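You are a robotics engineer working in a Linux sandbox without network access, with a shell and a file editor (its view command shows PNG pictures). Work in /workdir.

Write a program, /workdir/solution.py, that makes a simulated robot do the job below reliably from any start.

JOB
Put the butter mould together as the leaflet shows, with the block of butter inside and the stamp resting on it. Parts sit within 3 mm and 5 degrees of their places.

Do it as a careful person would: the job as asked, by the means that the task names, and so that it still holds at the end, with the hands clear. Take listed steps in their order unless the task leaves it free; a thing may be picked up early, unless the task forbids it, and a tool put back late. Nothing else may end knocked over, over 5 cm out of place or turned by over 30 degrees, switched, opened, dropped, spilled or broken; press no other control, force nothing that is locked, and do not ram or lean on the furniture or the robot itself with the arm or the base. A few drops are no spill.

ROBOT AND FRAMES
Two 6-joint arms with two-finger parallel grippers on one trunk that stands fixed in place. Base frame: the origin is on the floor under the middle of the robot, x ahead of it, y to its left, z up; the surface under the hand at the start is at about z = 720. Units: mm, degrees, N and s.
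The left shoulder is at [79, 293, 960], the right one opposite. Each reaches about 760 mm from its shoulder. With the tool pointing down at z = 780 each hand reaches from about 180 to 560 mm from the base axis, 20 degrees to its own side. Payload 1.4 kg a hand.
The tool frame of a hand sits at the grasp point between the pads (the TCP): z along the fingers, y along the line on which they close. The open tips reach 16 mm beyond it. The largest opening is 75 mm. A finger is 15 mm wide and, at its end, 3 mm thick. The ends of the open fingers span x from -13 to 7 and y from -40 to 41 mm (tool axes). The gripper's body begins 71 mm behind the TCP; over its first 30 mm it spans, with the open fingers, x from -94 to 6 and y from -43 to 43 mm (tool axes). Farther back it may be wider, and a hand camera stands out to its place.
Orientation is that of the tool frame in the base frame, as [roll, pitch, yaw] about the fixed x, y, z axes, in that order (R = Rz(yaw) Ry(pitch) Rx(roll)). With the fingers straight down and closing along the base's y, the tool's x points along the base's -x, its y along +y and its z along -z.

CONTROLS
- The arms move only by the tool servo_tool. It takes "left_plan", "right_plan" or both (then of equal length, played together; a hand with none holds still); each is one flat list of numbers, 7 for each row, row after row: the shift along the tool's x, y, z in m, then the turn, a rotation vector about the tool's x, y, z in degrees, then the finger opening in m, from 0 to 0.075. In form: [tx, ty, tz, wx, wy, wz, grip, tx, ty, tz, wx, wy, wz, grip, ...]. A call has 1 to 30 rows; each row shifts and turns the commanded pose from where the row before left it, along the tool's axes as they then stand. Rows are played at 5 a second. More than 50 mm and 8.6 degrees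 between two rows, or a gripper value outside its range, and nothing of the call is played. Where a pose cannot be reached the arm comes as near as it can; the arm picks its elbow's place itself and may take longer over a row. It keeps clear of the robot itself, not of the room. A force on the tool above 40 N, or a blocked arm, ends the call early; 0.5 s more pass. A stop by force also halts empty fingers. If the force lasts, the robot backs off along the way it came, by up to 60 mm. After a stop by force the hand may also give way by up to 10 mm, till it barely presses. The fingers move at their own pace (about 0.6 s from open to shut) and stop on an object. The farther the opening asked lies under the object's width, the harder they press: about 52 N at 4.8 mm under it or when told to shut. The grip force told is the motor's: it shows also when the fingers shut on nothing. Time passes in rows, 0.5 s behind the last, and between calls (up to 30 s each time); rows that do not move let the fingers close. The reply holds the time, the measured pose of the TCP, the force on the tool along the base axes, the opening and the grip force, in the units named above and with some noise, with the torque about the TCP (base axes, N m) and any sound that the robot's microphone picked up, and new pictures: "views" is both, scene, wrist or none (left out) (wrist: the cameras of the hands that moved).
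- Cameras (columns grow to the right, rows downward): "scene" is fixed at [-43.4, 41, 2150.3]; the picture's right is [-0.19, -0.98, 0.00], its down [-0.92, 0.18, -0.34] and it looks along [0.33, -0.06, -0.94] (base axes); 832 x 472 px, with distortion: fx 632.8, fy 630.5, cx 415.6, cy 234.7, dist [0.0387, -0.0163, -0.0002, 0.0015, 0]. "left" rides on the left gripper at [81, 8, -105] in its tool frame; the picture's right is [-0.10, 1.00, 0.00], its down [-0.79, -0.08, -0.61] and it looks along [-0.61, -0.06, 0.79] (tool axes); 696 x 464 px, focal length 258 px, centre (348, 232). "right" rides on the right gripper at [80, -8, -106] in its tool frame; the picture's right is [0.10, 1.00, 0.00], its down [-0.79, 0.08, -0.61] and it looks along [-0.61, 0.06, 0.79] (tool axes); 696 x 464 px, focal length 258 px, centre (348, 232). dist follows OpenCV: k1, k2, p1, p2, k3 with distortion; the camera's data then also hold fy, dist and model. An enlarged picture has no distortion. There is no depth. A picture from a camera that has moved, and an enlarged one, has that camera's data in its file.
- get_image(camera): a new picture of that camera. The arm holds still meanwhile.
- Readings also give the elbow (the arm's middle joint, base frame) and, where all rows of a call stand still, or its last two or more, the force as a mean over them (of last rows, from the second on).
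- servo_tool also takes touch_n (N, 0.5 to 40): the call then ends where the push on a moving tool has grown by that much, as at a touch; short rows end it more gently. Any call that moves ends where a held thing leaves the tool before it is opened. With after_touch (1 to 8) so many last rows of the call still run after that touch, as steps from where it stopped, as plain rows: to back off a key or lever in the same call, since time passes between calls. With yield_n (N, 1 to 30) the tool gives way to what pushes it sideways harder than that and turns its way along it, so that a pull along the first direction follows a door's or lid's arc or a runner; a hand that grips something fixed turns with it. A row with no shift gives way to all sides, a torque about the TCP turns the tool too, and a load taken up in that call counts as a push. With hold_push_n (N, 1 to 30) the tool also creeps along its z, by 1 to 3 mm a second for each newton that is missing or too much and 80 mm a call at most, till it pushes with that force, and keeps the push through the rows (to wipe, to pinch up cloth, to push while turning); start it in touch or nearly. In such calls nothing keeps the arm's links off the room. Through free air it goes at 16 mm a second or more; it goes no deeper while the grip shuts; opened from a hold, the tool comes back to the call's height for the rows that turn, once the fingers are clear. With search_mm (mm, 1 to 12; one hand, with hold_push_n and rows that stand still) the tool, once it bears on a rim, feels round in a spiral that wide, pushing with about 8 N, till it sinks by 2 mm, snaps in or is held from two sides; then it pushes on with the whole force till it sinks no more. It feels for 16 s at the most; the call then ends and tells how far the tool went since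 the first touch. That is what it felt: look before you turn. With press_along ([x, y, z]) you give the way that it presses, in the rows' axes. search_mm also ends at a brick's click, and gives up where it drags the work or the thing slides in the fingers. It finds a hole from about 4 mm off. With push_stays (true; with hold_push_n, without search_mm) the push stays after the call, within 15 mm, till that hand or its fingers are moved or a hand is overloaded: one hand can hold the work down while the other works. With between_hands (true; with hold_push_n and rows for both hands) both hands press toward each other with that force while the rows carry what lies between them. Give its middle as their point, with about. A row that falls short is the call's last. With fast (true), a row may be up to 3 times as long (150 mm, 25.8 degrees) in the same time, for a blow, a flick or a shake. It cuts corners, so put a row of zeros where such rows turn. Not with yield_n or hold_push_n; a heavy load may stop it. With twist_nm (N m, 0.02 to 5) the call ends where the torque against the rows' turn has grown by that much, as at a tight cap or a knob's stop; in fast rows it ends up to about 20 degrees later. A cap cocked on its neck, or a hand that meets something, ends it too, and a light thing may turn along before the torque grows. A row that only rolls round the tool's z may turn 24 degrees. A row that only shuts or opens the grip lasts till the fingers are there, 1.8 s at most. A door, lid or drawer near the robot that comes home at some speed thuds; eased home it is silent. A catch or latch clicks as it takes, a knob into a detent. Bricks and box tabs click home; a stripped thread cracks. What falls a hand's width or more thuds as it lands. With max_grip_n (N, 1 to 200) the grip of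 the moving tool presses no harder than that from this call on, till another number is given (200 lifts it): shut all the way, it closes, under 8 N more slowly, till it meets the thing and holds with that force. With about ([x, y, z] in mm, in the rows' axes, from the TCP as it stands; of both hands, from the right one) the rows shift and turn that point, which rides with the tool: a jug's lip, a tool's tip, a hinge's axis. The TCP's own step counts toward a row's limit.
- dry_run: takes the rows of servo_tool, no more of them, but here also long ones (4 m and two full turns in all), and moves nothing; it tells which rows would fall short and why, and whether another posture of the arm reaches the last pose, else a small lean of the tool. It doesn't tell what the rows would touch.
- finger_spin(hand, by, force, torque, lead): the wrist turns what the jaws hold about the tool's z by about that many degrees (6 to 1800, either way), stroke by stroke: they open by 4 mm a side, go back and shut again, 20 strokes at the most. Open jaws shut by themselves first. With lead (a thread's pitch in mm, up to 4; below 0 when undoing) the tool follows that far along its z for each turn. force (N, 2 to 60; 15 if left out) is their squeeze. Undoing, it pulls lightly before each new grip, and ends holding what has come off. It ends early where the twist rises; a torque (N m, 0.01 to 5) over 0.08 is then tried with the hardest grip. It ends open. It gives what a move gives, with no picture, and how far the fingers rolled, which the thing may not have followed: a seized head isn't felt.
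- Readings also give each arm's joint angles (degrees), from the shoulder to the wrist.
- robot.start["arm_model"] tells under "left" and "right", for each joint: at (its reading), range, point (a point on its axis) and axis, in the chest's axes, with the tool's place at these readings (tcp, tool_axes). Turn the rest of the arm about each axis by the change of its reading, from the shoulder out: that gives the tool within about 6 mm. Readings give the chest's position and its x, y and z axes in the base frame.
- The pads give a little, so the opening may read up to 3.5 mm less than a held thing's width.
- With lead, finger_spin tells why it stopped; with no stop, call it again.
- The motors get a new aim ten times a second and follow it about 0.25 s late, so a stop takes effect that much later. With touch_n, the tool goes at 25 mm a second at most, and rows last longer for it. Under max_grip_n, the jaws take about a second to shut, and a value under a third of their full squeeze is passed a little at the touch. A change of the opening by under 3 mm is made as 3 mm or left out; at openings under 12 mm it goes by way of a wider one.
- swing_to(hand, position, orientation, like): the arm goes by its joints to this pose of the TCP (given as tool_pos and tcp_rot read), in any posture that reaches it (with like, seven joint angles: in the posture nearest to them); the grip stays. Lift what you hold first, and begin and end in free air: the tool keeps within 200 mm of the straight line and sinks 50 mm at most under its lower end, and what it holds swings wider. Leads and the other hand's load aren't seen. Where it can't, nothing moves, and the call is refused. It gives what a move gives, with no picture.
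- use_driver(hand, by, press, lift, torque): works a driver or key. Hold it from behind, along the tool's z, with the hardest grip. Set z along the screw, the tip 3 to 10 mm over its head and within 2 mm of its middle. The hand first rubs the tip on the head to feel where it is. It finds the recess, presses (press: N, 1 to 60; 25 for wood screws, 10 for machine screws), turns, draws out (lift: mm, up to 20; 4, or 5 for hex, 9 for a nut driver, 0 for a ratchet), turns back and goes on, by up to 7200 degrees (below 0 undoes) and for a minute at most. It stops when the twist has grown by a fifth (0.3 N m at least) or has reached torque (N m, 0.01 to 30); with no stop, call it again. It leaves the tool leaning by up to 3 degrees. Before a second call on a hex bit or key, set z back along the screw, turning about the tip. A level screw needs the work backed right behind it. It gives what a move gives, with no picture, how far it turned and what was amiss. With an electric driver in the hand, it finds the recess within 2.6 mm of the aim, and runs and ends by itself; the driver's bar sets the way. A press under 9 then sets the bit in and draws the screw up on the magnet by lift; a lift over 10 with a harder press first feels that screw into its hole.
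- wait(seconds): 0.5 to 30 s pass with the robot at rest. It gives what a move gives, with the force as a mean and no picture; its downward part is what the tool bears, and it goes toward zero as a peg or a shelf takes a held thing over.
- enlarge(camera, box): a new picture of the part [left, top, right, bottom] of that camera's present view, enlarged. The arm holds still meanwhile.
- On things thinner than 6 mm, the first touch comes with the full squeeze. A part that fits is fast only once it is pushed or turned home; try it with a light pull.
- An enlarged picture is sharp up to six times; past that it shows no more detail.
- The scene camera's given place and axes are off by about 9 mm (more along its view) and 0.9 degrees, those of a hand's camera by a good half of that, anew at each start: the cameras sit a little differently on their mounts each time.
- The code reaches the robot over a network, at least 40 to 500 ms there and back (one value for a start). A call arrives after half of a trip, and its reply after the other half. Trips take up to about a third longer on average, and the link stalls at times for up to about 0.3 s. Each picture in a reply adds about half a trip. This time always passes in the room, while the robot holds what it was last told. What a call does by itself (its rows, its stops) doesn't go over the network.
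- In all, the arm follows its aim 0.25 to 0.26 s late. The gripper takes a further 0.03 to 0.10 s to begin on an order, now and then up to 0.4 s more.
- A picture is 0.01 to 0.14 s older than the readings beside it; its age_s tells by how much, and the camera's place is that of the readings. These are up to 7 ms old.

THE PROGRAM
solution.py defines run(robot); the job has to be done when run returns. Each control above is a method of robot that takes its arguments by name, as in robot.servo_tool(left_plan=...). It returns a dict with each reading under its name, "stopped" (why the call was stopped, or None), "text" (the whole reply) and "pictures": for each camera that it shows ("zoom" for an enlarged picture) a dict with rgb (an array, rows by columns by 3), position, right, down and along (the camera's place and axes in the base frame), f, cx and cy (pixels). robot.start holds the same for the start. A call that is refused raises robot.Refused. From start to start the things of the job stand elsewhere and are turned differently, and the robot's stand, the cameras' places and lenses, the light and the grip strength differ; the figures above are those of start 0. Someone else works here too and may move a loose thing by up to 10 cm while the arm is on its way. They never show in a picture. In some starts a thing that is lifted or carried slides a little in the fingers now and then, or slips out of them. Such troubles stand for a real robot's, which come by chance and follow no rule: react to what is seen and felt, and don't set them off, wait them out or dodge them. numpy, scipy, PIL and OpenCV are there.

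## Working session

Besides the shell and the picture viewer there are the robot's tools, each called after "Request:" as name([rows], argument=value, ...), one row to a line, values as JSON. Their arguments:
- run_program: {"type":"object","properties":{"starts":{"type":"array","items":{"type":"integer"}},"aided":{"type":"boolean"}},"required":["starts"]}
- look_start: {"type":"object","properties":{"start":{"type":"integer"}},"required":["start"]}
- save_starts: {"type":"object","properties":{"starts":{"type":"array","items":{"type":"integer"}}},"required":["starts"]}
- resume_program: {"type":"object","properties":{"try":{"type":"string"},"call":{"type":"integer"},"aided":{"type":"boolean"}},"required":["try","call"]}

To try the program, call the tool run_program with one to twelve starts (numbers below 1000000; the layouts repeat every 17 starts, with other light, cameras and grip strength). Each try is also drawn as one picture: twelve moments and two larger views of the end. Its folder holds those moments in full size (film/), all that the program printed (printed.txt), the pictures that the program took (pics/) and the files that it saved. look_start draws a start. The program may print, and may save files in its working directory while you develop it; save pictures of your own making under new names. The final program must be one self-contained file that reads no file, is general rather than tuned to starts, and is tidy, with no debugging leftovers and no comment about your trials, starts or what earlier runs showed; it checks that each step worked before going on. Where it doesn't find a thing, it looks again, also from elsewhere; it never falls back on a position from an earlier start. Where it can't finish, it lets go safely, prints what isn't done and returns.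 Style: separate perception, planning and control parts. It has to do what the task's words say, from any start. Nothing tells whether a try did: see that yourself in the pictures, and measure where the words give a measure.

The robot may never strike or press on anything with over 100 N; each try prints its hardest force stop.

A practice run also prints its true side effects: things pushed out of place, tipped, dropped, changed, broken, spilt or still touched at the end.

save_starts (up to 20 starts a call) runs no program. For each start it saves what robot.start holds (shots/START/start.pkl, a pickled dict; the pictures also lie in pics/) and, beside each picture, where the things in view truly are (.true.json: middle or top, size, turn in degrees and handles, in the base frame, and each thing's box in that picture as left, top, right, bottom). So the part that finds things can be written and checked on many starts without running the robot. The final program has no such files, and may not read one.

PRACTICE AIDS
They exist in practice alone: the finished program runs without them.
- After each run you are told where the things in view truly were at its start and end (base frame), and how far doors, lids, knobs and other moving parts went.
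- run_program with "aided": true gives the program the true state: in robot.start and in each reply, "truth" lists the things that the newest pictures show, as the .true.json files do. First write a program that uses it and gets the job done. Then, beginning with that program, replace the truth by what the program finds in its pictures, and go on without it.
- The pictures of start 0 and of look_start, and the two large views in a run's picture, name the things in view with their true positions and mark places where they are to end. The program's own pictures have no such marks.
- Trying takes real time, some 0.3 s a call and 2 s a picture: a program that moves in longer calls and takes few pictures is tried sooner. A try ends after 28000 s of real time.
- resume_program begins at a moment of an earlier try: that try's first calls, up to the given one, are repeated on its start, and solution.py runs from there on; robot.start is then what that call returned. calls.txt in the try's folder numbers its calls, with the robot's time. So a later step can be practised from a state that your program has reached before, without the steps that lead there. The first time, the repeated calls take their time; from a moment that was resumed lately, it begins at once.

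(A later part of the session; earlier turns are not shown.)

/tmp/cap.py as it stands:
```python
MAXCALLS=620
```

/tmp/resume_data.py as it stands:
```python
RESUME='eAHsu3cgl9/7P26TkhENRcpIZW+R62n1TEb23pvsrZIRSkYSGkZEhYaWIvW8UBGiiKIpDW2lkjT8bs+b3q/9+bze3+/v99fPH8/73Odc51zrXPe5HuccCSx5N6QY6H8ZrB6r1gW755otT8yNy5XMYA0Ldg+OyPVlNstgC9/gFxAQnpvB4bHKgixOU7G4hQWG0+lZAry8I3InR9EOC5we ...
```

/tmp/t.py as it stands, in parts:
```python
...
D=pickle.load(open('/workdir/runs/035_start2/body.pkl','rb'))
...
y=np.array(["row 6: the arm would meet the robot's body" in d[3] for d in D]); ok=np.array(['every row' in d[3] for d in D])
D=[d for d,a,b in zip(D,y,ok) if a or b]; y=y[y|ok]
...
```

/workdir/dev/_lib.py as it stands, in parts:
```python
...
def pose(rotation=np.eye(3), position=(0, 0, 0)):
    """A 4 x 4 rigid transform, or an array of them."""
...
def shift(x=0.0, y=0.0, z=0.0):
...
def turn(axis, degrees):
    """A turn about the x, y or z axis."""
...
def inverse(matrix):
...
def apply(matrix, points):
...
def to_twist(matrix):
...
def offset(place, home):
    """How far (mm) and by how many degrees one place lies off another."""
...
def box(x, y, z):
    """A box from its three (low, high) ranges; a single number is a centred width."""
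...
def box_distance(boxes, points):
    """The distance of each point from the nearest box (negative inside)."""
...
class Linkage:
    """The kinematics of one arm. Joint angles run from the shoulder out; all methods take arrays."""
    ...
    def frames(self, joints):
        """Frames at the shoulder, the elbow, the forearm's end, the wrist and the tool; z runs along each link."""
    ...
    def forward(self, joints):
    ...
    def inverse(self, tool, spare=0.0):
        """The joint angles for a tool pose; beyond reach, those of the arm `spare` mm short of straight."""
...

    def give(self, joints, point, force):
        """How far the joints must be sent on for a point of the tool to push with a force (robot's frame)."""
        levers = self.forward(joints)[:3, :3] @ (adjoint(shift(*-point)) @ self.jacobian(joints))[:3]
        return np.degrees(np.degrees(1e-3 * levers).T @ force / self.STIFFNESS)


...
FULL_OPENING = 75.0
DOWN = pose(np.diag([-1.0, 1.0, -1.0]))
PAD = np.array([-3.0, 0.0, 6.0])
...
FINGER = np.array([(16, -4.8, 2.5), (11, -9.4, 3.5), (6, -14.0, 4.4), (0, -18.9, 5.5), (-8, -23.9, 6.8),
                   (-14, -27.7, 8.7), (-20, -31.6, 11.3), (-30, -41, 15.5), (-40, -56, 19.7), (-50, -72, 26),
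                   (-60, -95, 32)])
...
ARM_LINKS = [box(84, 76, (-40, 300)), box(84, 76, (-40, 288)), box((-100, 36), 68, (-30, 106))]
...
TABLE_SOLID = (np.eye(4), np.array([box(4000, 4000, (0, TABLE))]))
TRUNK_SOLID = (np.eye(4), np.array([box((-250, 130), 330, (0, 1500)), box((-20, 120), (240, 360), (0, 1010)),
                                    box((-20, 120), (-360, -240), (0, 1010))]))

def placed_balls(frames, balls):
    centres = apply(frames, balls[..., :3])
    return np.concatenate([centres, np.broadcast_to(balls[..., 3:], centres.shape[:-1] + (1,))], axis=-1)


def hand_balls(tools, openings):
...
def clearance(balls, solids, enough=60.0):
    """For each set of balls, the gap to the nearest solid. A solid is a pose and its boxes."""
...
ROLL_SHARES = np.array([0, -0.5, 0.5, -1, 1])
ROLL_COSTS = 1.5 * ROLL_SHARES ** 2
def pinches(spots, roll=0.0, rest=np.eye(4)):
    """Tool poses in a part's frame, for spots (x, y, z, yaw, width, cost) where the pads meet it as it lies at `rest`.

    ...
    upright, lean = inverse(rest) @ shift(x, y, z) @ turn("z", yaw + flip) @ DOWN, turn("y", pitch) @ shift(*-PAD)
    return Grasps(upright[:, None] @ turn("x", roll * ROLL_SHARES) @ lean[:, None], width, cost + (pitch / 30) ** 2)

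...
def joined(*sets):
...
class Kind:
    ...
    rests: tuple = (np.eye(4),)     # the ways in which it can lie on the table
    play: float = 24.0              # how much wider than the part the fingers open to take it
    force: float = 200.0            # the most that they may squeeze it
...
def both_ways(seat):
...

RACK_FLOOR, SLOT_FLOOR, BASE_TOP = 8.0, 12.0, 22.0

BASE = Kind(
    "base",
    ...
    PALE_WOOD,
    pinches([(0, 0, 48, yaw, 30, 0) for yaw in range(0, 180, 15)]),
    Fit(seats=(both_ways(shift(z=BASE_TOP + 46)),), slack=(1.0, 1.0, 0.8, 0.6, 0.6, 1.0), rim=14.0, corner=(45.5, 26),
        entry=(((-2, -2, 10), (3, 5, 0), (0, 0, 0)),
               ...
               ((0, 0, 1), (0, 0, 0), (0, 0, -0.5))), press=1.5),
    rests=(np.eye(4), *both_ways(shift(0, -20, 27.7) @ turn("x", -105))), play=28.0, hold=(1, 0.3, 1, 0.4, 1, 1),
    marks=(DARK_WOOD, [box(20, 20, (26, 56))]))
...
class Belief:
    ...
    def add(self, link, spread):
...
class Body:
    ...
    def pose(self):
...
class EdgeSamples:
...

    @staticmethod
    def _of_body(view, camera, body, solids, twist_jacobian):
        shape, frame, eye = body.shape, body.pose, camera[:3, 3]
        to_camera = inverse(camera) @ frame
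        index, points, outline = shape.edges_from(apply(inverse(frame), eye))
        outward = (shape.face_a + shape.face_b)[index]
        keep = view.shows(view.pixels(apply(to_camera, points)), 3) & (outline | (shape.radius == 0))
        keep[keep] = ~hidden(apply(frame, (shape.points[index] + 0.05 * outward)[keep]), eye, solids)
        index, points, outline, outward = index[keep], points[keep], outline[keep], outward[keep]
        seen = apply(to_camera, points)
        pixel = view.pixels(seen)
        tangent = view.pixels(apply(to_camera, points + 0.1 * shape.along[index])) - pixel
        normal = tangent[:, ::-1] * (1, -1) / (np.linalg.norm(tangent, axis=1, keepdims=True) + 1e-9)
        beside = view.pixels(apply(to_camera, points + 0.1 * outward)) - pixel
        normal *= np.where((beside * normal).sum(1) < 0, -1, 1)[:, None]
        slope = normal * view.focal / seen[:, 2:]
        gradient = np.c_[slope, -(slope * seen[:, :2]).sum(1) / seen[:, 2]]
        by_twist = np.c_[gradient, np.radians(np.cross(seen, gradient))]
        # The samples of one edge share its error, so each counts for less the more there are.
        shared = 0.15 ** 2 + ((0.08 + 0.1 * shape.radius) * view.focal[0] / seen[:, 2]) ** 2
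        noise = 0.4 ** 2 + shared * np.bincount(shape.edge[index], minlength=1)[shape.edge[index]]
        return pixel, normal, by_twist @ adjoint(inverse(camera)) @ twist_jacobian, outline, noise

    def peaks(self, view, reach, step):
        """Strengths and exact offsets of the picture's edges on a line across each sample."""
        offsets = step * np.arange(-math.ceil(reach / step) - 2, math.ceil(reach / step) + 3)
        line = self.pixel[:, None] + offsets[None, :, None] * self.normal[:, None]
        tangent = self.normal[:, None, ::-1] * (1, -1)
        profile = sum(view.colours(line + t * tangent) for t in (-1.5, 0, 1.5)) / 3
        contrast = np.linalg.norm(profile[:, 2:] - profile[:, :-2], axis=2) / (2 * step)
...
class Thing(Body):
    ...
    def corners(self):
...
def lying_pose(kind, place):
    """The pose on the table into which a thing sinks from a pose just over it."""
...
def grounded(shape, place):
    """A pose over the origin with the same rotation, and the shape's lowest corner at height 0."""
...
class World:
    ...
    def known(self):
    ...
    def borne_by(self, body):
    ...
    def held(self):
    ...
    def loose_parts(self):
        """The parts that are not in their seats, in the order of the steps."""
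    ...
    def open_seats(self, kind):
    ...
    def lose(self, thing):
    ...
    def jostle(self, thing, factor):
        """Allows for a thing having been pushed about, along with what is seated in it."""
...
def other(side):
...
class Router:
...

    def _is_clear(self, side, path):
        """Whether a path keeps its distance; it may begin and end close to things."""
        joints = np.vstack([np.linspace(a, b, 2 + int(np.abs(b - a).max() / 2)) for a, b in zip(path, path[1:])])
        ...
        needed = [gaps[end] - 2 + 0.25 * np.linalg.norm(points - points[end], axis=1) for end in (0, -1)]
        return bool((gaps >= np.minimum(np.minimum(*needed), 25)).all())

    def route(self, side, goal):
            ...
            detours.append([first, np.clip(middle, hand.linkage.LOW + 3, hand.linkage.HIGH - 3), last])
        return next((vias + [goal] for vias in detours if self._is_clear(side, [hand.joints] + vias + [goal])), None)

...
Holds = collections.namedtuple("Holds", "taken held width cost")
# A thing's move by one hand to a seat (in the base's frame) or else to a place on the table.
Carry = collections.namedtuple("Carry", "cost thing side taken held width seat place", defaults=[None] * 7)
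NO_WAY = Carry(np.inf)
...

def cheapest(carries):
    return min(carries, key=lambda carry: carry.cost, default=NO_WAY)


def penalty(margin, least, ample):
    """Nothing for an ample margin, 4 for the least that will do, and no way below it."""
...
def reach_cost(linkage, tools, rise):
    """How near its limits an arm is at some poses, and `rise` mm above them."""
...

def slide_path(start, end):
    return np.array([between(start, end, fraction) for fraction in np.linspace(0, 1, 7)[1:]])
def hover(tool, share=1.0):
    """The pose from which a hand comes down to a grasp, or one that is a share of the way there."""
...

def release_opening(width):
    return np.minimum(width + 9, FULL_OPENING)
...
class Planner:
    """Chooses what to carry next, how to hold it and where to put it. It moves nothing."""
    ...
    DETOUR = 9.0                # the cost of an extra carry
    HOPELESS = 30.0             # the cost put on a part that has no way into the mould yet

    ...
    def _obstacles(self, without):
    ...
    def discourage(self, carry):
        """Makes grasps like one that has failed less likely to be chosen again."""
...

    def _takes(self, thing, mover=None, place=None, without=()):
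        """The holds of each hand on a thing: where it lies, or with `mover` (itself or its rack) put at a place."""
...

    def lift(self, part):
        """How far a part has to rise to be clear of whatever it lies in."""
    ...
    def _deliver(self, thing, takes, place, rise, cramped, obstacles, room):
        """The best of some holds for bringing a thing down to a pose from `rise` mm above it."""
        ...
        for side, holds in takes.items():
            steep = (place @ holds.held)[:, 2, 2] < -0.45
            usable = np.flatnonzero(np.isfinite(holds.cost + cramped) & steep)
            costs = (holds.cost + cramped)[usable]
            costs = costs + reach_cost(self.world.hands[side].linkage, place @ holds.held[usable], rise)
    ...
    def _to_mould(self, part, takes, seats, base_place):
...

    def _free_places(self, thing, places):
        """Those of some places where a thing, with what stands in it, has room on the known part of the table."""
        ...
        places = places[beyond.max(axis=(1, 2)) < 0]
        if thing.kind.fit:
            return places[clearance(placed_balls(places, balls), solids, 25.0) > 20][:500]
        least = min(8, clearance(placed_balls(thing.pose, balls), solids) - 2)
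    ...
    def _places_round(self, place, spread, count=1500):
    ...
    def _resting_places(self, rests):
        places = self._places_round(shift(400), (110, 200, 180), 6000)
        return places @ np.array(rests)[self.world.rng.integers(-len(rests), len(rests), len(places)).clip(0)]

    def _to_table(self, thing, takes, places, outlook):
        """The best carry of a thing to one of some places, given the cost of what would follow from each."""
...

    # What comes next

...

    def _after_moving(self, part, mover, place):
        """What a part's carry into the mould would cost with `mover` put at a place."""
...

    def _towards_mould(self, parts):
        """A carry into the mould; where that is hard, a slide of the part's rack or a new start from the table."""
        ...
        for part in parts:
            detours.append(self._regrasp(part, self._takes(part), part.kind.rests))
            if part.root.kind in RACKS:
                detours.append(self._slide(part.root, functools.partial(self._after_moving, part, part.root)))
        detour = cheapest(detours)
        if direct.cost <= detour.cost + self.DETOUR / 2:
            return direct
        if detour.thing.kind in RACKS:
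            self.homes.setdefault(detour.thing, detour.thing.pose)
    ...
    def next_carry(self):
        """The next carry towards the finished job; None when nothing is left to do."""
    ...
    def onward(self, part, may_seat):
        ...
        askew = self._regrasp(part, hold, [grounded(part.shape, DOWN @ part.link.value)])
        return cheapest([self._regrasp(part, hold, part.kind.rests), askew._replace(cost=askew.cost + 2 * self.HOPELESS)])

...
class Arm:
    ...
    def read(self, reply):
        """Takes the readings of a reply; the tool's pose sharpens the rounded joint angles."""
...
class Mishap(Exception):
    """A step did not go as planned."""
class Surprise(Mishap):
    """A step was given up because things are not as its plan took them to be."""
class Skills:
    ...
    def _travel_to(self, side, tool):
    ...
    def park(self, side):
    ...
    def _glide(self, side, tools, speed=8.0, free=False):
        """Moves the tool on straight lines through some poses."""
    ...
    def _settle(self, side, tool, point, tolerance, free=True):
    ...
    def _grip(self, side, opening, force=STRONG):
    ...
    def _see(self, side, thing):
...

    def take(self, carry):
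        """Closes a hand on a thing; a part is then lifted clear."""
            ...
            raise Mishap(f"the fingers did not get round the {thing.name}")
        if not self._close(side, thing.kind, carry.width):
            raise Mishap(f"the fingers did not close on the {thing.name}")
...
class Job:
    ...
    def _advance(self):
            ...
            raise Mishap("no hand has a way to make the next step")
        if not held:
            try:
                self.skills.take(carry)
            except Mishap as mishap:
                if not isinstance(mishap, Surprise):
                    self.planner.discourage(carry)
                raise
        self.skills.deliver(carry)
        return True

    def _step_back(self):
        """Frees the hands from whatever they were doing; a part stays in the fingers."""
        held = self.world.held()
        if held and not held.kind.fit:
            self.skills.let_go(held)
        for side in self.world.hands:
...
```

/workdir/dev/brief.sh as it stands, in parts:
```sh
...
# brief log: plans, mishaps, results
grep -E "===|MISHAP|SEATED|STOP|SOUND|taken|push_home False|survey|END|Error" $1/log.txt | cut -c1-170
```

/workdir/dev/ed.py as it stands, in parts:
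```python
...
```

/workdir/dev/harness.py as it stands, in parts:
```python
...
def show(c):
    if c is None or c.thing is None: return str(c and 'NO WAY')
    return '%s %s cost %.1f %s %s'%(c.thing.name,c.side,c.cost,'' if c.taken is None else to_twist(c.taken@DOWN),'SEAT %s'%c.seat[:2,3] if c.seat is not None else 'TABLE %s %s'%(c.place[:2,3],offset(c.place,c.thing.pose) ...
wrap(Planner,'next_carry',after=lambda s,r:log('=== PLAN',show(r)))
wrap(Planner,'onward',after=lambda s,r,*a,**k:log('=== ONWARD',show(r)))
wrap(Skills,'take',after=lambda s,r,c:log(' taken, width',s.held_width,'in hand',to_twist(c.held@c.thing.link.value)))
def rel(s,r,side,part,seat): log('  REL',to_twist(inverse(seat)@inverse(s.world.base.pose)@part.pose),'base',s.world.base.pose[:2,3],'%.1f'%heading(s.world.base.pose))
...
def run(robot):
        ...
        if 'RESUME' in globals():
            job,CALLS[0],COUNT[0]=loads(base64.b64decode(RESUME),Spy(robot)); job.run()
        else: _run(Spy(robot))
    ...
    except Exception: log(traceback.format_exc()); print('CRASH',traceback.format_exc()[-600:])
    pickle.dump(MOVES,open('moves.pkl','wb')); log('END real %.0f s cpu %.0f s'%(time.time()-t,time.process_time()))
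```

```bash
cd /workdir/dev; cat > /tmp/t2.py <<'EOF'
exec(open('/tmp/t.py').read().split("B=[];H=[]")[0])
import matplotlib; matplotlib.use('Agg')
EOF
python3 /tmp/t2.py 2>&1 | tail -1; cat > /tmp/t2.py <<'EOF'
exec(open('/tmp/t.py').read().split("B=[];H=[]")[0])
P=[]
for side,_,q,_ in D:
    L=Linkage(side); F=[f[:3,3] for f in L.frames(q)]
    P.append(np.vstack([np.linspace(a,b,6) for a,b in zip(F[1:],F[2:])])*(1,-L.sign,1))
P=np.array(P)
def gaps(p):
    boxes=np.array([box((-250,p[0]),2*p[1],(0,p[2])),box((-250,p[3]),2*p[4],(p[5],p[6])),box((0,p[7]),(300-p[8],300+p[8]),(900,p[9]))])
    d=box_distance(boxes,P.reshape(-1,3)).reshape(len(P),3,6).min(2)-(p[10],p[11],p[12])
    return d.min(1)
def loss(p):
    g=gaps(p); return np.log1p(np.exp(np.clip(np.where(y,g,-g)/3,-30,5))).sum()
r=differential_evolution(loss,[(40,200),(10,250),(700,1100),(60,200),(250,500),(750,960),(850,1100),(80,200),(20,100),(950,1200),(0,70),(0,90),(20,70)],maxiter=120,popsize=8,seed=0,polish=False); print(r.x,r.fun)
g=gaps(r.x); print('blocked gaps top',np.sort(g[y])[-25:],'free low',np.sort(g[~y])[:25])
for i in np.flatnonzero(y&(g>8)): print(D[i][0],D[i][2],P[i,-1],P[i,-6],g[i].round(),re.findall('short by [^;]*',D[i][3]))
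im=np.full((800,1200,3),255,np.uint8)
for p,b in zip(P,y):
    c=(0,0,255) if b else (0,160,0)
    cv2.circle(im,(int(p[-1,1]*1.5+350),int(400-(p[-1,0]-110)*2)),3,c,-1)
    k=p[12:,0].argmin()+12; cv2.circle(im,(int(p[k,1]*1.5+350),int(800-(p[k,0]-20)*1.3)),3,c,-1)
cv2.imwrite('/tmp/body.png',im)
EOF
OMP_NUM_THREADS=1 python3 /tmp/t2.py
```

```text
ModuleNotFoundError: No module named 'matplotlib'
Counter({'every row is in reach': 305, "the arm would meet the robot's body": 190, 'right hand would fall short: r': 75, 'left hand would fall short: ro': 30})
[ 105.7  113.4 1037.8  192.   469.5  793.   850.2  147.7   49.   973.1   34.9   13.7   22.1] 281.81038371960705
blocked gaps top [17.5 17.6 18.  18.6 19.8 19.8 21.2 21.7 22.5 23.2 23.5 24.2 26.2 27.4 32.4 33.  33.6 34.5 34.9 35.3 37.7 38.2 42.7 43.9 47.8] free low [-39.9 -39.4 -33.8 -32.1 -22.5 -18.3 -13.1 -12.2 -12.1 -11.9 -11.8 -11.5 -11.1 -10.7 -10.   -9.9  -9.8  -9.3  -9.3  -9.   -8.2  -5.9  -5.8  -5.   -3.8]
right [ -5.2  15.1 150.5  11.3  58.6 -15.7] [243.9 240.  768.4] [271.1 319.2 918.6] 35.0 ['short by 19.0 mm and 3.0 degrees']
right [ 63.5  26.4 126.2  33.  138.8  51.9] [265.7 116.5 800.6] [192.   34.8 932.7] 20.0 ['short by 24.0 mm and 10.0 degrees']
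right [-11.    7.6 152.1  14.   69.1 -11.5] [245.3 283.9 776.8] [260.5 338.8 939.1] 34.0 ['short by 9.0 mm and 1.0 degrees']
right [ 54.9  60.5 108.   67.4 102.5 -66.9] [213.6 212.8 748.5] [230.6  57.5 820.6] 10.0 ['short by 38.0 mm and 21.0 degrees']
right [-29.1 -27.8 168.2  -7.5  96.4  18.5] [273.8 424.4 848.5] [194.2 374.8 992.7] 35.0 ['short by 4.0 mm and 1.0 degrees']
right [-31.   13.6 157.    6.1  81.9  93.6] [264.2 344.4 752.9] [219.4 395.6 910.8] 23.0 ['short by 8.0 mm and 5.0 degrees']
right [ 65.2  66.7  53.7  82.5  74.3 -79. ] [224.7 -65.4 769.2] [ 259.1 -131.6  924.1] 17.0 ['short by 15.0 mm and 5.0 degrees']
right [ 16.8   1.9 161.  -13.   40.  -15.6] [232.7 122.8 821.7] [246.8 243.7 943.2] 19.0 ['short by 12.0 mm and 3.0 degrees']
right [ -67.2  -50.   161.7   42.7   60.  -106.1] [173.3 449.9 884.5] [  98.6  391.8 1028.1] 12.0 ['short by 11.0 mm and 3.0 degrees']
right [ 61.2  32.3 107.6  39.7  90.6 -73. ] [269.   11.2 794.7] [236.2 -20.  960.7] 43.0 ['short by 7.0 mm and 3.0 degrees']
right [ 53.7  23.3 132.2  23.7  93.8 -90.4] [272.6 103.3 767.5] [226.6  72.9 930.4] 33.0 ['short by 11.0 mm and 6.0 degrees']
right [ -12.1  -58.4  152.    59.3  103.3 -110.3] [200.2 410.4 948.4] [ 135.5  316.2 1077. ] 22.0 ['short by 13.0 mm and 6.0 degrees']
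right [ 65.1  52.1  79.8  52.5 110.8  52.4] [255.3 -56.9 764.3] [ 247.8 -103.7  929.6] 38.0 ['short by 25.0 mm and 2.0 degrees']
right [  5.6 -28.5 152.   36.1 131.    1.4] [230.  392.2 904.1] [ 216.6  284.6 1037.6] 44.0 ['short by 34.0 mm and 7.0 degrees']
right [-64.8 -33.7 151.1  31.6  88.   -0.1] [152.1 482.8 891.4] [ 126.7  441.9 1056.6] 21.0 ['short by 41.0 mm and 10.0 degrees']
right [-46.6  13.3 156.9  -4.9  48.   12.9] [275.8 355.8 790.2] [197.7 445.7 914.2] 18.0 ['short by 19.0 mm and 9.0 degrees']
right [ 39.6  26.9 133.9  23.  101.3  40.6] [237.9 158.6 744. ] [269.3 126.8 910.1] 32.0 ['short by 27.0 mm and 3.0 degrees']
right [-42.3   1.3 143.9  40.7  93.6  93.6] [224.8 405.2 815.3] [213.3 439.7 983.4] 8.0 ['short by 8.0 mm and 4.0 degrees']
right [ 22.2  -0.8 139.6  83.9 123.3 -99.4] [200.8 380.3 935.4] [ 219.9  234.7 1024.9] 35.0 ['short by 15.0 mm and 11.0 degrees']
right [ 52.5  39.7 107.3  58.3  82.6 -81.3] [236.7 105.6 771.8] [267.6  29.9 923.1] 27.0 ['short by 13.0 mm and 6.0 degrees']
right [ 65.6  37.1 104.5  40.6 117.   43.6] [243.4  12.7 781.2] [215.  -42.1 941.8] 18.0 ['short by 14.0 mm and 2.0 degrees']
right [ 62.2  27.1 124.5  10.  112.2  19.6] [264.2  18.8 773.4] [215.5   5.6 937.9] 26.0 ['short by 28.0 mm and 4.0 degrees']
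right [  -3.4   -5.7  155.9   29.8   89.1 -106.5] [237.8 350.2 799.2] [227.5 309.8 966. ] 22.0 ['short by 6.0 mm and 2.0 degrees']
right [-40.3  12.  157.5  -3.5  70.3  27.8] [257.3 368.6 761.9] [209.6 427.1 916.5] 15.0 ['short by 10.0 mm and 4.0 degrees']
right [ 52.1  -4.6 156.6  10.  103.7 -78.5] [264.2 169.9 817.9] [176.5 150.4 964.5] 23.0 ['short by 17.0 mm and 12.0 degrees']
right [-18.6  11.1 160.1 -14.9  84.9   3.3] [277.7 354.8 749.4] [247.2 363.  918.4] 38.0 ['short by 33.0 mm and 6.0 degrees']
left [-14.6  18.6 148.9  12.4  88.6  -3.7] [227.  342.2 743.5] [268.9 354.4 909.8] 24.0 ['short by 24.0 mm and 3.0 degrees']
left [-36.8  27.  144.5  41.8  53.4 105.4] [256.4 280.5 803.1] [216.3 416.8 900.1] 20.0 ['short by 15.0 mm and 19.0 degrees']
left [ 44.9  25.1 135.8  -7.1  78.8  61. ] [259.1   2.5 771.8] [273.5  87.2 920.8] 48.0 ['short by 16.0 mm and 3.0 degrees']
```

```bash
cd /workdir/dev; cat > /tmp/t2.py <<'EOF'
exec(open('/tmp/t.py').read().split("B=[];H=[]")[0])
H=[];U=[]
for side,_,q,_ in D:
    L=Linkage(side); *links,_,tool=L.frames(q); h=hand_balls(tool,75)
    H.append(np.vstack([h[:88][::3],h[88:]])*(1,-L.sign,1,1)); U.append(clearance(h,[(links[0],ARM_LINKS[0][None])],200.))
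H=np.array(H); U=np.array(U); print(H.shape); print('upper arm gap free',np.sort(U[~y])[:10],'blocked',np.sort(U[y])[:20])
def model(p): return np.array([box((-250,p[0]),2*p[1],(0,p[2])),box((-250,p[3]),2*p[4],(p[5],p[6])),box((0,p[7]),(300-p[8],300+p[8]),(900,p[9]))])
def each(p): return np.array([(box_distance(b[None],H[...,:3].reshape(-1,3)).reshape(H.shape[:2])-H[...,3]).min(1) for b in model(p)]+[U-p[10]])
def loss(p):
    g=each(p).min(0); return np.log1p(np.exp(np.clip(np.where(y,g,-g)/3,-30,5))).sum()
from scipy.optimize import minimize
best=None
for x0 in ([180,130,800,130,400,820,900,120,50,1000,10],[170,200,860,150,420,780,920,120,50,1000,20],[200,100,780,140,400,720,900,120,50,1000,20]):
    p=np.array(x0,float); f=loss(p)
    for step in (30,15,15,8,4,4,2):
        for i in range(len(p)):
            for s in (step,-step):
                while True:
                    q=p.copy(); q[i]+=s; g=loss(q)
                    if g<f-1e-3: p,f=q,g
                    else: break
    print(p,f)
    if best is None or f<best[0]: best=f,p
p=best[1]; E=each(p); g=E.min(0); print('blocked gaps top',np.sort(g[y])[-25:],'free low',np.sort(g[~y])[:25])
for i in np.flatnonzero(y&(g>8)|~y&(g<-8)): print(y[i],D[i][0],D[i][2],Linkage(D[i][0]).forward(D[i][2])[:3,3],E[:,i].round(),re.findall('short by [^;]*',D[i][3]))
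EOF
OMP_NUM_THREADS=1 python3 /tmp/t2.py
```

```text
Counter({'every row is in reach': 305, "the arm would meet the robot's body": 190, 'right hand would fall short: r': 75, 'left hand would fall short: ro': 30})
(495, 69, 4)
upper arm gap free [-16.3 -16.1 -14.   -5.4  -3.7  -1.6  -0.6   0.2   1.7   2.2] blocked [-40.6 -34.4 -33.3 -28.4 -26.8 -26.6 -25.8 -24.  -23.  -22.9 -22.  -20.  -19.7 -18.3 -17.2 -16.8 -16.7 -16.1 -15.8 -15.8]
[163. 434. 854.  79. 362. 820. 874. 113.  38. 994. -14.] 60.693946485796005
[ 155.  230.  845.  163.  429.  769.  856.   94.   20. 1056.  -10.] 62.05691494208455
[ 158.  228.  856.  163.  434.  712.  855.   94.   20. 1056.  -10.] 62.24849117232931
blocked gaps top [-2.5 -2.2 -2.2 -2.1 -2.  -1.8 -1.2 -1.2 -1.1 -0.9 -0.5 -0.4 -0.   0.8  1.5  2.2  2.7  2.8  2.9  4.2  4.3  4.6  6.5  7.4 11.6] free low [-7.7 -6.4 -4.8 -3.2 -3.2 -3.1 -3.1 -2.7 -2.1 -1.9 -1.  -0.8 -0.   0.8  1.   1.1  1.3  1.4  1.7  2.2  2.6  3.1  3.3  3.4  3.5]
True right [ 61.2  32.3 107.6  39.7  90.6 -73. ] [269.  -11.2 794.7] [ 12.  92. 242. 214.] ['short by 7.0 mm and 3.0 degrees']
```

```bash
cd /workdir; cat > /tmp/e.py <<'EOF'
import sys; sys.path.insert(0,'/workdir/dev')
from ed import *
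cut('25','TRUNK_SOLID =','\n\ndef placed_balls','''TRUNK_SOLID = (np.eye(4), np.array([box((-250, 160), 870, (0, 855)), box((-250, 80), 330, (0, 1500)),
                                    box((-20, 120), (240, 360), (0, 1010)), box((-20, 120), (-360, -240), (0, 1010))]))
''')
sub('60','def _is_clear(self, side, path):\n        """Whether a path keeps its distance;','def _is_clear(self, side, path, distance):\n        """Whether a path keeps a distance;')
sub('60','np.minimum(np.minimum(*needed), 25)','np.minimum(np.minimum(*needed), distance)')
sub('60','''        return next((vias + [goal] for vias in detours if self._is_clear(side, [hand.joints] + vias + [goal])), None)''',
'''        return next((vias + [goal] for distance in (25, 10) for vias in detours
                     if self._is_clear(side, [hand.joints] + vias + [goal], distance)), None)''')
sub('22','''/ 1e-3


    def give''','''/ 1e-3

    def give''')

sub('26','''    play: float = 24.0 ''','''    sway: float = 0.0               # how far it may lean across as it is let go, and still sink upright
    play: float = 24.0 ''')
sub('26','''    pinches([(0, 0, 48, yaw, 30, 0) for yaw in range(0, 180, 15)]),
''','''    joined(pinches([(0, 0, 48, yaw, 30, 0) for yaw in range(0, 180, 15)]),
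           *(pinches([(*apply(rest, (0, 0, 46)), 90, 30, 1)], rest=rest) for rest in STAMP_ON_SIDE)),
''')
sub('26','''rests=(np.eye(4), *both_ways(shift(0, -20, 27.7) @ turn("x", -105))), play=28.0''','''rests=(np.eye(4), *STAMP_ON_SIDE), sway=25.0, play=28.0''')
sub('26','''RACK_FLOOR, SLOT_FLOOR, BASE_TOP = 8.0, 12.0, 22.0
''','''RACK_FLOOR, SLOT_FLOOR, BASE_TOP = 8.0, 12.0, 22.0
STAMP_ON_SIDE = both_ways(shift(0, -20, 27.7) @ turn("x", -105))
''')

sub('62','''def slide_path(start, end):''','''def is_steep(tools):
    return tools[..., 2, 2] < -0.45


def slide_path(start, end):''')
sub('62','''            steep = (place @ holds.held)[:, 2, 2] < -0.45
            usable = np.flatnonzero(np.isfinite(holds.cost + cramped) & steep)
''','''            usable = np.flatnonzero(np.isfinite(holds.cost + cramped) & is_steep(place @ holds.held))
''')
cut('62','''    def _to_table(self''','''    # What comes next''','''    def _to_table(self, thing, takes, place):
        obstacles = self._obstacles([thing] + self.world.borne_by(thing))
        carry = self._deliver(thing, takes, place, self.LIFT, 0.0, obstacles, (1.0, 8.0))
        effort = offset(place, thing.pose) @ ((1 / 300, 0) if thing.kind.fit else (1 / 50, 1 / 30))
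        return dearer(carry._replace(place=place), effort)

    def _slide(self, thing, outlook, home=None):
        """The best slide of a thing along the table, given the cost of what would follow from each place."""
        places = self._places_round(thing.pose, (65, 65, 25)) if home is None else self._places_round(home, (12, 12, 5), 80)
        takes, best = self._takes(thing), NO_WAY
        for carry in sorted((self._to_table(thing, takes, place) for place in self._free_places(thing, places)), key=cost_of):
            if carry.cost < best.cost:
                best = cheapest([best, dearer(carry, outlook(carry.place))])
        return best

    def _outlooks(self, part, places):
        """What a part's way into the mould would cost from each of some places, by way of the others if need be."""
        seats, takes = self.world.open_seats(part.kind), [self._takes(part, part, place) for place in places]
        costs = np.array([self._to_mould(part, each, seats, self.world.base.pose).cost for each in takes])
        taking = np.array([[holds.cost for holds in each.values()] for each in takes])
        leaving = np.where(is_steep(places[:, None, None] @ part.kind.grasps.tools[:, 0]), taking, np.inf)
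        for _ in range(3):
            in_hand = self.DETOUR + (leaving + costs[:, None, None]).min(axis=0)
            costs = np.minimum(costs, (taking + in_hand).min(axis=(1, 2)))
        return np.minimum(costs, 3 * self.HOPELESS)

    def _regrasp(self, part, takes, rests):
        """A carry to a place on the table from which a part can be taken anew."""
        places = self._free_places(part, self._resting_places(rests))
        if not len(places) or not any(np.isfinite(holds.cost).any() for holds in takes.values()):
            return NO_WAY
        return cheapest(dearer(self._to_table(part, takes, place), outlook)
                        for place, outlook in zip(places, self._outlooks(part, places)))

''')
cut('62','''    def _after_moving(''','''    def _towards_mould''','''    def _after_sliding(self, part, place):
        """What a part's carry into the mould would cost with its rack at a place."""
        seats = self.world.open_seats(part.kind)
        return self._to_mould(part, self._takes(part, part.root, place), seats, self.world.base.pose).cost

''')
sub('62','functools.partial(self._after_moving, part, part.root)','functools.partial(self._after_sliding, part)')
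sub('62','''def cheapest(carries):
    return min(carries, key=lambda carry: carry.cost, default=NO_WAY)
''','''def cost_of(carry):
    return carry.cost


def cheapest(carries):
    return min(carries, key=cost_of, default=NO_WAY)


def dearer(carry, extra):
    return carry._replace(cost=carry.cost + extra)
''')
sub('62','self._regrasp(part, self._takes(part), part.kind.rests)','self._regrasp(part, self._takes(part), set_downs(part.kind))')
sub('62','''self._regrasp(part, hold, part.kind.rests), askew._replace(cost=askew.cost + 2 * self.HOPELESS)])''','''self._regrasp(part, hold, set_downs(part.kind)), dearer(askew, 4 * self.HOPELESS)])''')
sub('62','''def release_opening(width):''','''def set_downs(kind):
    """The poses in which a part can be let go on the table."""
    return [*kind.rests] + [grounded(kind.shape, turn("x", angle)) for angle in (kind.sway, -kind.sway) if angle]


def release_opening(width):''')
EOF
python3 /tmp/e.py; cd dev; export OMP_NUM_THREADS=1 OPENBLAS_NUM_THREADS=1; (timeout 570 python3 t_fallen.py 17 20 > /tmp/a.txt 2>&1 & sleep 1; timeout 570 python3 t_fallen.py 24 26 > /tmp/b.txt 2>&1; wait); cat /tmp/a.txt /tmp/b.txt
```

```text
17 side board [554. 163.] -58 l 16(x) > l 1(z) > l 0 SEAT 65s
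17 side board [482. 196.] 115 l 11(x) > l 4 SEAT 38s
17 end board [456. 134.] -91 l 23(y) > l 7(z) > l 0 SEAT 147s
17 end board [466. 154.] -156 l 7(z) > l 0 SEAT 73s
17 hoop [ 493. -277.] 97 r 3 SEAT 0s
17 hoop [ 544. -246.] -84 r 4 SEAT 0s
17 butter [ 463. -266.] -10 r 16(x) > r 3(z) > r 2 SEAT 48s
17 butter [ 462. -253.] 164 r 17(x) > r 4(z) > r 2 SEAT 46s
17 stamp [ 471. -233.] 82 r 14(y) > r 2(z) > r 0 SEAT 110s
24 side board [463. 261.] 161 l 17(x) > l 2(z) > l 0 SEAT 39s
24 end board [501. 182.] -130 l 7(z) > l 0 SEAT 65s
24 end board [456. 220.] -162 l 8(z) > l 0 SEAT 62s
24 hoop [ 532. -297.] -38 r 4 SEAT 0s
24 hoop [ 559. -290.] 164 r 4 SEAT 0s
24 butter [ 504. -211.] 122 r 11(x) > l 8 SEAT 25s
24 butter [ 536. -217.] 32 r 24(x) > r 10(x) > r 8 SEAT 49s
24 stamp [ 618. -128.] 18 NO WAY 0s
24 stamp [ 538. -104.] -45 r 5(z) > r 1 SEAT 60s
26 side board [384.  29.] 170 r 16(x) > l 2(z) > r 0 SEAT 186s
```

```bash
cd /workdir; cat > /tmp/e.py <<'EOF'
import sys; sys.path.insert(0,'/workdir/dev')
from ed import *
cut('62','''    def _takes(self''','''    def lift(self''','''    @staticmethod
    def _room_cost(tools, openings, solids):
        """How cramped an open hand is at some poses, and over them."""
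        costs = penalty(clearance(hand_balls(tools, openings), solids, 6.0), 1, 6)
        free = np.isfinite(costs)
        costs[free] += penalty(clearance(hand_balls(hover(tools[free]), openings[free]), solids, 24.0), 10, 24)
        return costs

    def _takes(self, thing, mover=None, place=None, without=()):
        """The holds of each hand on a thing: where it lies, or with `mover` (itself or its rack) put at a place."""
        grasps, moving = thing.kind.grasps, [mover] + self.world.borne_by(mover) if mover else []
        change = place @ inverse(mover.pose) if mover else np.eye(4)
        solids = self._obstacles(moving + list(without)) + [(change @ one.pose, one.shape.solid) for one in moving]
        choices = grasps.tools[:, :1] if mover is thing else grasps.tools
        tools = change @ thing.pose @ choices
        reach = {side: reach_cost(hand.linkage, tools, self.LIFT) for side, hand in self.world.hands.items()}
        costs = np.add.outer(grasps.cost, ROLL_COSTS[:tools.shape[1]])
        usable = np.nonzero(np.isfinite(np.minimum(*reach.values())))
        costs[usable] += self._room_cost(tools[usable], np.minimum(grasps.width[usable[0]] + thing.kind.play, FULL_OPENING), solids)
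        takes = {}
        for side in reach:
            total = costs + reach[side]
            for carry in self.failed:
                if carry.thing is thing and carry.side == side:
                    total += 2 * np.exp(-3 * ((choices - carry.taken)[..., :3, :3] ** 2).sum(axis=(2, 3)))
            takes[side] = Holds(choices[np.arange(len(total)), total.argmin(axis=1)], choices[:, 0], grasps.width, total.min(axis=1))
        return takes

''')
sub('26','''turn("x", roll * ROLL_SHARES) @''','''turn("x", roll * ROLL_SHARES if roll else [0]) @''')

sub('62','''    # What comes next
''','''    def _shove(self, part, count=20000):
        """A push with the fingertips that brings a part which no hand can take to where it has room."""
        rng, middle, others = self.world.rng, apply(part.pose, part.shape.middle), self._obstacles([part])
        way, twist, pitch, back, length, height = rng.uniform((0, -180, -55, 5, 30, part.corners[:, 2].min() + 3),
                                                              (360, 180, 55, 100, 170, middle[2] + 3), (count, 6)).T
        tools = (shift(*middle[:2], height) @ turn("z", way) @ shift(-back) @ turn("z", twist) @ DOWN @ turn("y", pitch)
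                 @ shift(z=-FINGER[0, 0]))
        moves = turn("z", way) @ shift(np.multiply.outer(np.linspace(0, 1, 8), length)) @ turn("z", -way)
        gaps = [clearance(hand_balls(move @ tools, self.RAKE), [part.solid], 15.0)
                for move in (np.eye(4), turn("z", way) @ shift(18) @ turn("z", -way))]
        picks = np.flatnonzero((gaps[0] > 4) & (gaps[1] < -1) & self._on_table(part, moves[-1] @ part.pose))
        least = min(2, clearance(placed_balls(part.pose, part.shape.balls), others[1:]) - 2)
        carries = []
        for i, cramped in zip(picks, self._room_cost(tools[picks], np.full(len(picks), self.RAKE), others + [part.solid])):
            path, places = moves[:, i] @ tools[i], moves[:, i] @ part.pose
            if np.isfinite(cramped) and clearance(placed_balls(places, part.shape.balls), others[1:], 5.0).min() > least:
                cost = (cramped + penalty(clearance(hand_balls(path, self.RAKE), others[1:], 8.0).min(), 1, 8)
                        + 4 * math.sin(math.radians(twist[i])) ** 2 + length[i] / 60 + self._awkwardness(part, places[-1]))
                carries += [Carry(cost + reach_cost(hand.linkage, path, self.LIFT).max(), part, side,
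                                  inverse(part.pose) @ tools[i], None, self.RAKE, None, places[-1])
                            for side, hand in self.world.hands.items()]
        return cheapest(carries)

    def _awkwardness(self, part, place):
        """How hemmed in and how far off a part would lie once it has sunk down from a place."""
        room = clearance(placed_balls(lying_pose(part.kind, place), part.shape.balls), self.world.solids([part]), 30.0)
        return (30 - room) / 3 + np.linalg.norm(place[:2, 3] - self.HANDY[:2, 3]) / 30

    # What comes next
''')
sub('62','''    HOPELESS = 30.0 ''','''    RAKE = 30.0                 # how far the fingers are open to shove a part
    HANDY = shift(400)          # the middle of where the hands work best
    HOPELESS = 30.0 ''')
sub('62','self._places_round(shift(400), (110','self._places_round(self.HANDY, (110')
cut('62','''    def _free_places(self''','''        if thing.kind.fit:
            return places[''','''    def _on_table(self, thing, places):
        """Which of some places keep a thing on the known part of the table."""
        edges = ConvexHull(self.world.ground[:, :2]).equations
        return (apply(places, 0.8 * thing.shape.corners)[..., :2] @ edges[:, :2].T + edges[:, 2]).max(axis=(1, 2)) < 0

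    def _free_places(self, thing, places):
        """Those of some places where a thing, with what stands in it, has room on the table."""
        members = [(np.eye(4), thing.shape)] + [(one.link.value, one.shape) for one in self.world.borne_by(thing)]
        balls = np.vstack([placed_balls(place, shape.balls) for place, shape in members])
        solids, places = self.world.solids([thing] + self.world.borne_by(thing)), places[self._on_table(thing, places)]
''')
sub('62','''        detour = cheapest(detours)
        if direct.cost''','''        detour = cheapest(detours)
        if not np.isfinite(min(direct.cost, detour.cost)):
            return cheapest(map(self._shove, parts))
        if direct.cost''')
sub('62','''# A thing's move by one hand to a seat (in the base's frame) or else to a place on the table.''','''# A thing's move by one hand to a seat (in the base's frame) or else to a place on the table; unless held, it is shoved.''')

cut('80','''    def take(self''','''        if not self._close(''','''    def _reach_for(self, carry, opening):
        """Brings an open hand down to its pose on a thing, by sight; gives the twist by which it is off."""
        world, thing, side = self.world, carry.thing, carry.side
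        hand, planned = world.hands[side], thing.pose

        def tool(share=0.0):
            return hover(thing.pose @ carry.taken, share)

        def see():
            self._see(side, thing)
            if (offset(thing.pose, planned) > (30, 15)).any():
                raise Surprise(f"the {thing.name} lies otherwise than thought")

        self.park(other(side))
        if thing.kind.soft:
            self._grip(side, 0)     # the fingers move in whole millimetres, which count exactly from here
        self._grip(side, opening)
        self._travel_to(side, tool(1))
        world.jostle(thing, 3)
        see()
        self._glide(side, [tool(0.5)], 12, free=True)
        see()
        for tolerance in (3.5, 4.5, 6):
            self._settle(side, tool(0.38), PAD, np.clip(0.3 * (hand.width - carry.width), 1.4, 2.0))
            self._glide(side, [tool()], 6)
            see()
            found = to_twist(inverse(tool()) @ hand.pose)
            if math.hypot(0.7 * found[0], found[2]) < tolerance:
                return found
            self._glide(side, [tool(0.38)], 6)
        raise Mishap(f"the fingers did not get down to the {thing.name}")

    def shove(self, carry):
        """Pushes a part along with the fingertips; it then has to be found anew."""
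        self._reach_for(carry, carry.width)
        self.world.lose(carry.thing)
        carry.thing.handled = True
        self._glide(carry.side, [carry.place @ carry.taken], 6)
        self._glide(carry.side, [hover(self.world.hands[carry.side].pose)])

    def take(self, carry):
        """Closes a hand on a thing; a part is then lifted clear."""
        world, thing, side = self.world, carry.thing, carry.side
        hand, found = world.hands[side], self._reach_for(carry, min(carry.width + thing.kind.play, FULL_OPENING))
''')
cut('90','''        if not held:
            try:''','''    def _step_back''','''        if not held:
            self._begin(carry)
        if self.world.held():
            self.skills.deliver(carry)
        return True

    def _begin(self, carry):
        try:
            (self.skills.shove if carry.held is None else self.skills.take)(carry)
        except Mishap as mishap:
            if not isinstance(mishap, Surprise):
                self.planner.discourage(carry)
            raise

''')
EOF
python3 /tmp/e.py; cat dev/resume.sh; cat > dev/t_state.py <<'EOF'
"""python3 t_state.py state.pkl ... : plan from saved states"""
from offline import *
import _lib,os,tempfile
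os.chdir(tempfile.mkdtemp()); exec(open('/workdir/dev/harness.py').read(),_lib.__dict__); from _lib import loads,show
def load(f):
    job,_,_=loads(open(f,'rb').read()); return job
if __name__=='__main__':
  for f in sys.argv[1:]:
    job=load('/workdir/'+f); t=time.time(); w=job.world
    for p in w.loose_parts()[:2]: print(p.name,p.pose[:3,3],p.pose[2,:3].round(2))
    c=job.planner.next_carry(); print(f,show(c),'SHOVE' if c and c.held is None else '','%.0fs'%(time.time()-t))
EOF
cd dev; OMP_NUM_THREADS=1 python3 t_state.py runs/023_start1/state_085.pkl
```

```text
#!/bin/bash
# dev/resume.sh runs/NNN/state_XXX.pkl [extra files]
f=$1; shift
echo "RESUME='$(base64 -w0 $f)'" > /tmp/resume_data.py
python3 /workdir/dev/build.py dev/harness.py /tmp/resume_data.py "$@"Traceback (most recent call last):
  File "/workdir/dev/t_state.py", line 9, in <module>
    job=load('/workdir/'+f); t=time.time(); w=job.world
  File "/workdir/dev/t_state.py", line 6, in load
    job,_,_=loads(open(f,'rb').read()); return job
            ~~~~~^^^^^^^^^^^^^^^^^^^^^
  File "<string>", line 68, in loads
AttributeError: Can't get attribute 'Refused' on <module '__main__' from '/workdir/dev/t_state.py'>
```

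```bash
cd /workdir; cat > /tmp/e.py <<'EOF'
import sys; sys.path.insert(0,'/workdir/dev')
from ed import *
cut('80','''        self._reach_for(carry, carry.width)''','''    def take(self''','''        part, hand, move = carry.thing, self.world.hands[carry.side], carry.place @ inverse(carry.thing.pose)
        self._reach_for(carry, carry.width)
        goal, part.handled = move @ part.pose @ carry.taken, True
        self.world.lose(part)
        self._glide(hand.name, [goal], 6)
        self._glide(hand.name, [hover(hand.pose)])

''')
sub('/workdir/dev/t_state.py','def load(f):','class Refused(Exception): pass\nsys.modules["__main__"].Refused=Refused\ndef load(f):')
EOF
python3 /tmp/e.py; cd dev; OMP_NUM_THREADS=1 python3 t_state.py runs/023_start1/state_085.pkl
```

```text
side board [529.9 276.8 734.8] [-0.   1.  -0.1]
end board [414.7 296.5 728. ] [-0.  0.  1.]
runs/023_start1/state_085.pkl NO WAY SHOVE 3s
```

```bash
cd /workdir/dev; cat > /tmp/t.py <<'EOF'
import sys; sys.path.insert(0,'/workdir/dev')
from t_state import *
import inspect,textwrap
job=load('/workdir/runs/023_start1/state_085.pkl'); w=job.world; part=w.loose_parts()[0]
src=textwrap.dedent(inspect.getsource(Planner._shove)).replace('    return cheapest(carries)','    return locals()')
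exec(src,_lib.__dict__); L=_lib._shove(job.planner,part)
g=L['gaps']; print((g[0]>4).sum(),((g[0]>4)&(g[1]<-1)).sum(),len(L['picks']),L['least'],len(L['carries']),sorted(c.cost for c in L['carries'])[:5])
print(np.isfinite(job.planner._room_cost(L['tools'][L['picks']],np.full(len(L['picks']),30.),L['others']+[part.solid])).sum(), L['height'].min(),L['height'].max())
for t in w.known(): print(t.name,clearance(placed_balls(part.pose,part.shape.balls),[t.solid]))
EOF
OMP_NUM_THREADS=1 python3 /tmp/t.py
```

```text
Traceback (most recent call last):
  File "/tmp/t.py", line 6, in <module>
    exec(src,_lib.__dict__); L=_lib._shove(job.planner,part)
             ^^^^
NameError: name '_lib' is not defined
```

```bash
cd /workdir/dev; sed -i 's/^import inspect,textwrap/import inspect,textwrap,_lib/' /tmp/t.py; OMP_NUM_THREADS=1 python3 /tmp/t.py
```

```text
3960 1358 619 -2.7605743961913034 0 []
193 722.6570636277573 733.2081867794745
base 60.0
long rack -0.406643990843655
side board -12.0
side board 60.0
short rack -0.7605743961913034
end board 11.98755320180194
end board 14.794469259480614
hoop 60.0
leaflet 60.0
butter 60.0
stamp 60.0
slab 60.0
```

```bash
cd /workdir; cat > /tmp/e.py <<'EOF'
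import sys; sys.path.insert(0,'/workdir/dev')
from ed import *
cut('62','''    def _shove(self''','''    def _awkwardness(''','''    def _shoves(self, part, count=30000):
        """Random pushes that meet a part: the tool's pose behind it, the moves along the way, and a first cost."""
        middle, bottom = apply(part.pose, part.shape.middle), part.corners[:, 2].min()
        way, twist, pitch, back, length, height = self.world.rng.uniform(
            (0, -180, -55, 5, 30, bottom + 3), (360, 180, 55, 100, 170, middle[2] + 3), (count, 6)).T
        tools = (shift(*middle[:2], height) @ turn("z", way) @ shift(-back) @ turn("z", twist) @ DOWN @ turn("y", pitch)
                 @ shift(z=-FINGER[0, 0]))
        moves = turn("z", way) @ shift(np.multiply.outer(np.linspace(0, 1, 8), length)) @ turn("z", -way)
        before, after = (clearance(hand_balls(move @ tools, self.RAKE), [part.solid], 15.0)
                         for move in (np.eye(4), turn("z", way) @ shift(18) @ turn("z", -way)))
        picks = np.flatnonzero((before > 4) & (after < -1) & self._on_table(part, moves[-1] @ part.pose))
        costs = (self._room_cost(tools[picks], np.full(len(picks), self.RAKE), self._obstacles([]))
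                 + 4 * np.sin(np.radians(twist[picks])) ** 2 + length[picks] / 60)
        return [(tools[i], moves[:, i], cost) for i, cost in zip(picks, costs) if np.isfinite(cost)]

    def _shove(self, part):
        """A push with the fingertips that brings a part which no hand can take to where it has room."""
        others, carries = self.world.solids([part]) + [TRUNK_SOLID], []
        for tool, moves, cost in self._shoves(part):
            tools, places = moves @ tool, moves @ part.pose
            gaps = clearance(placed_balls(places, part.shape.balls), others, 2.0)
            cost += (penalty(clearance(hand_balls(tools, self.RAKE), others, 8.0).min(), 1, 8)
                     + 2 * penalty(gaps.min() - gaps[0], -7, 0) + self._awkwardness(part, places[-1]))
            carries += [Carry(cost + reach_cost(hand.linkage, tools, self.LIFT).max(), part, side, inverse(part.pose) @ tool,
                              width=self.RAKE, place=places[-1]) for side, hand in self.world.hands.items()]
        return cheapest(carries)

''')
EOF
python3 /tmp/e.py; cd dev; OMP_NUM_THREADS=1 python3 t_state.py runs/023_start1/state_085.pkl
```

```text
side board [529.9 276.8 734.8] [-0.   1.  -0.1]
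end board [414.7 296.5 728. ] [-0.  0.  1.]
runs/023_start1/state_085.pkl side board left cost 26.9 [-86.5  15.9  43.9  42.5 116.2  96.8] TABLE [517.1 231.8] [46.8  0. ] SHOVE 4s
```

```bash
cd /workdir; python3 - <<'EOF'
import sys; sys.path.insert(0,'/workdir/dev')
from ed import *
H='/workdir/dev/harness.py'
sub(H,"else 'TABLE %s %s'%(c.place[:2,3],offset(c.place,c.thing.pose)))","else '%s %s %s %s'%('SHOVE' if c.held is None else 'TABLE',c.place[:2,3],offset(c.place,c.thing.pose),'xyz'[np.abs(c.place[2,:3]).argmax()]))")
sub(H,"log(' taken, width',s.held_width,","log(' taken, width',s.held_width,'N',s.arms[c.side].squeeze,")
sub(H,"    pickle.dump(MOVES","""    try:
        B=[t for t in STATE['truth'] if t['name']==NAMES['base']][0]; F=inverse(shift(*B['centre'][:2])@turn('z',B['yaw']))
        log('FINAL',*['%s%s%.0f'%(SHORT[k],apply(F,t['centre']),(t['yaw']-B['yaw']+90)%360-90) for k in ('side board','end board','hoop','butter','stamp') for t in STATE['truth'] if t['name']==NAMES[k]])
    except Exception: pass
    pickle.dump(MOVES""")
sub(H,"job,CALLS[0],COUNT[0]=loads(base64.b64decode(RESUME),Spy(robot)); job.run()","job,CALLS[0],COUNT[0]=loads(base64.b64decode(RESUME),Spy(robot)); job.mishaps.clear(); job.run()")
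sub('/workdir/dev/brief.sh','END|Error','END|FINAL|TEST|Error')
EOF
printf 'MAXCALLS=200\n' > /tmp/cap.py; bash dev/resume.sh runs/023_start1/state_085.pkl /tmp/cap.py; tail -3 runs/023_start1/calls.txt | cut -c1-200
```

```text
84 162.4 s enlarge
85 166.8 s servo_tool
86 179.2 s servo_tool
```

Request:
resume_program(try="023_start1", call=85, aided=true)

```text
start 1: the program ran to its end; ended at 433 s after 115 calls; force stops 0; side effects: none; picture: runs/036_start1/film.png
truly, at the start (base frame, mm): butter mould base middle [340.0, 32.0, 731.0], turned -87.0 degrees; grooved side board middle [612.0, 238.0, 763.0], turned -113.0 degrees; dark end board middle [392.0, 238.0, 758.0], turned -106.0 degrees; grooved side board middle [539.0, 269.0, 763.0], turned -113.0 degrees; dark end board middle [409.0, 296.0, 758.0], turned -106.0 degrees; mould hoop middle [683.0, -251.0, 728.0], turned -101.0 degrees; block of cold butter middle [550.0, -99.0, 753.0], turned 169.0 degrees; butter stamp middle [563.0, -417.0, 749.0], turned -105.0 degrees; short board rack middle [400.0, 267.0, 732.0], turned -16.0 degrees; long board rack middle [576.0, 254.0, 732.0], turned -113.0 degrees; butter slab middle [505.0, -96.0, 725.0], turned -104.0 degrees
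truly, at the end (base frame, mm): butter mould base middle [327.0, 22.0, 731.0], turned -81.0 degrees; grooved side board middle [360.0, 27.0, 767.0], turned -81.0 degrees; dark end board middle [379.0, 231.0, 758.0], turned -116.0 degrees; grooved side board middle [294.0, 16.0, 767.0], turned 100.0 degrees; dark end board middle [405.0, 285.0, 758.0], turned -116.0 degrees; mould hoop middle [683.0, -251.0, 728.0], turned -101.0 degrees; block of cold butter middle [550.0, -99.0, 753.0], turned 169.0 degrees; butter stamp middle [563.0, -417.0, 749.0], turned -105.0 degrees; butter slab middle [505.0, -96.0, 725.0], turned -104.0 degrees; short board rack middle [392.0, 258.0, 732.0], turned -26.0 degrees; long board rack middle [590.0, 240.0, 732.0], turned -105.0 degrees
ENOUGH
```

```bash
cd /workdir; bash dev/brief.sh runs/036_start1 | cut -c1-200
```

```text
[85 0s] === PLAN side board left cost 26.9 [-86.5  15.9  43.9  42.5 116.2  96.8] SHOVE [517.1 231.8] [46.8  0. ] y
[102 200s]  survey 80 lost []
[102 200s] === PLAN side board left cost 20.9 [-90.6  22.7  71.5  -5.2 127.6 113.7] SHOVE [510.5  97.9] [157.1   0. ] y
[124 256s]  survey 102 lost []
[124 256s] === PLAN side board left cost 6.8 [ -48.4   11.7   35.    29.6 -110.4 -110.4] TABLE [596.1  78.1] [139.8  92.4] x
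[144 317s]  taken, width 69.4 N 51.1 in hand [ 3.4 -5.6  0.5 -0.2 -0.5 -0.1]
[151 333s] === PLAN side board left cost 1.0 [-34.1  -0.   61.4 -15.7   0.  179.3] SEAT [ 0.  33.5]
[164 359s]  taken, width 11.3 N 50.4 in hand [-2.1 -0.2 -0.6  0.1  0.6 -0.2]
[200 432s] FINAL S[  0.2  33.4 767. ]0 S[  0.8 -33.5 767. ]181 E[-198.3   84.1  758. ]-35 E[-247.6  118.2  758. ]-35 H[325.3 308.9 728. ]-20 Bu[154.4 201.3 753. ]250 St[4
[200 432s] END real 501 s cpu 41 s
```

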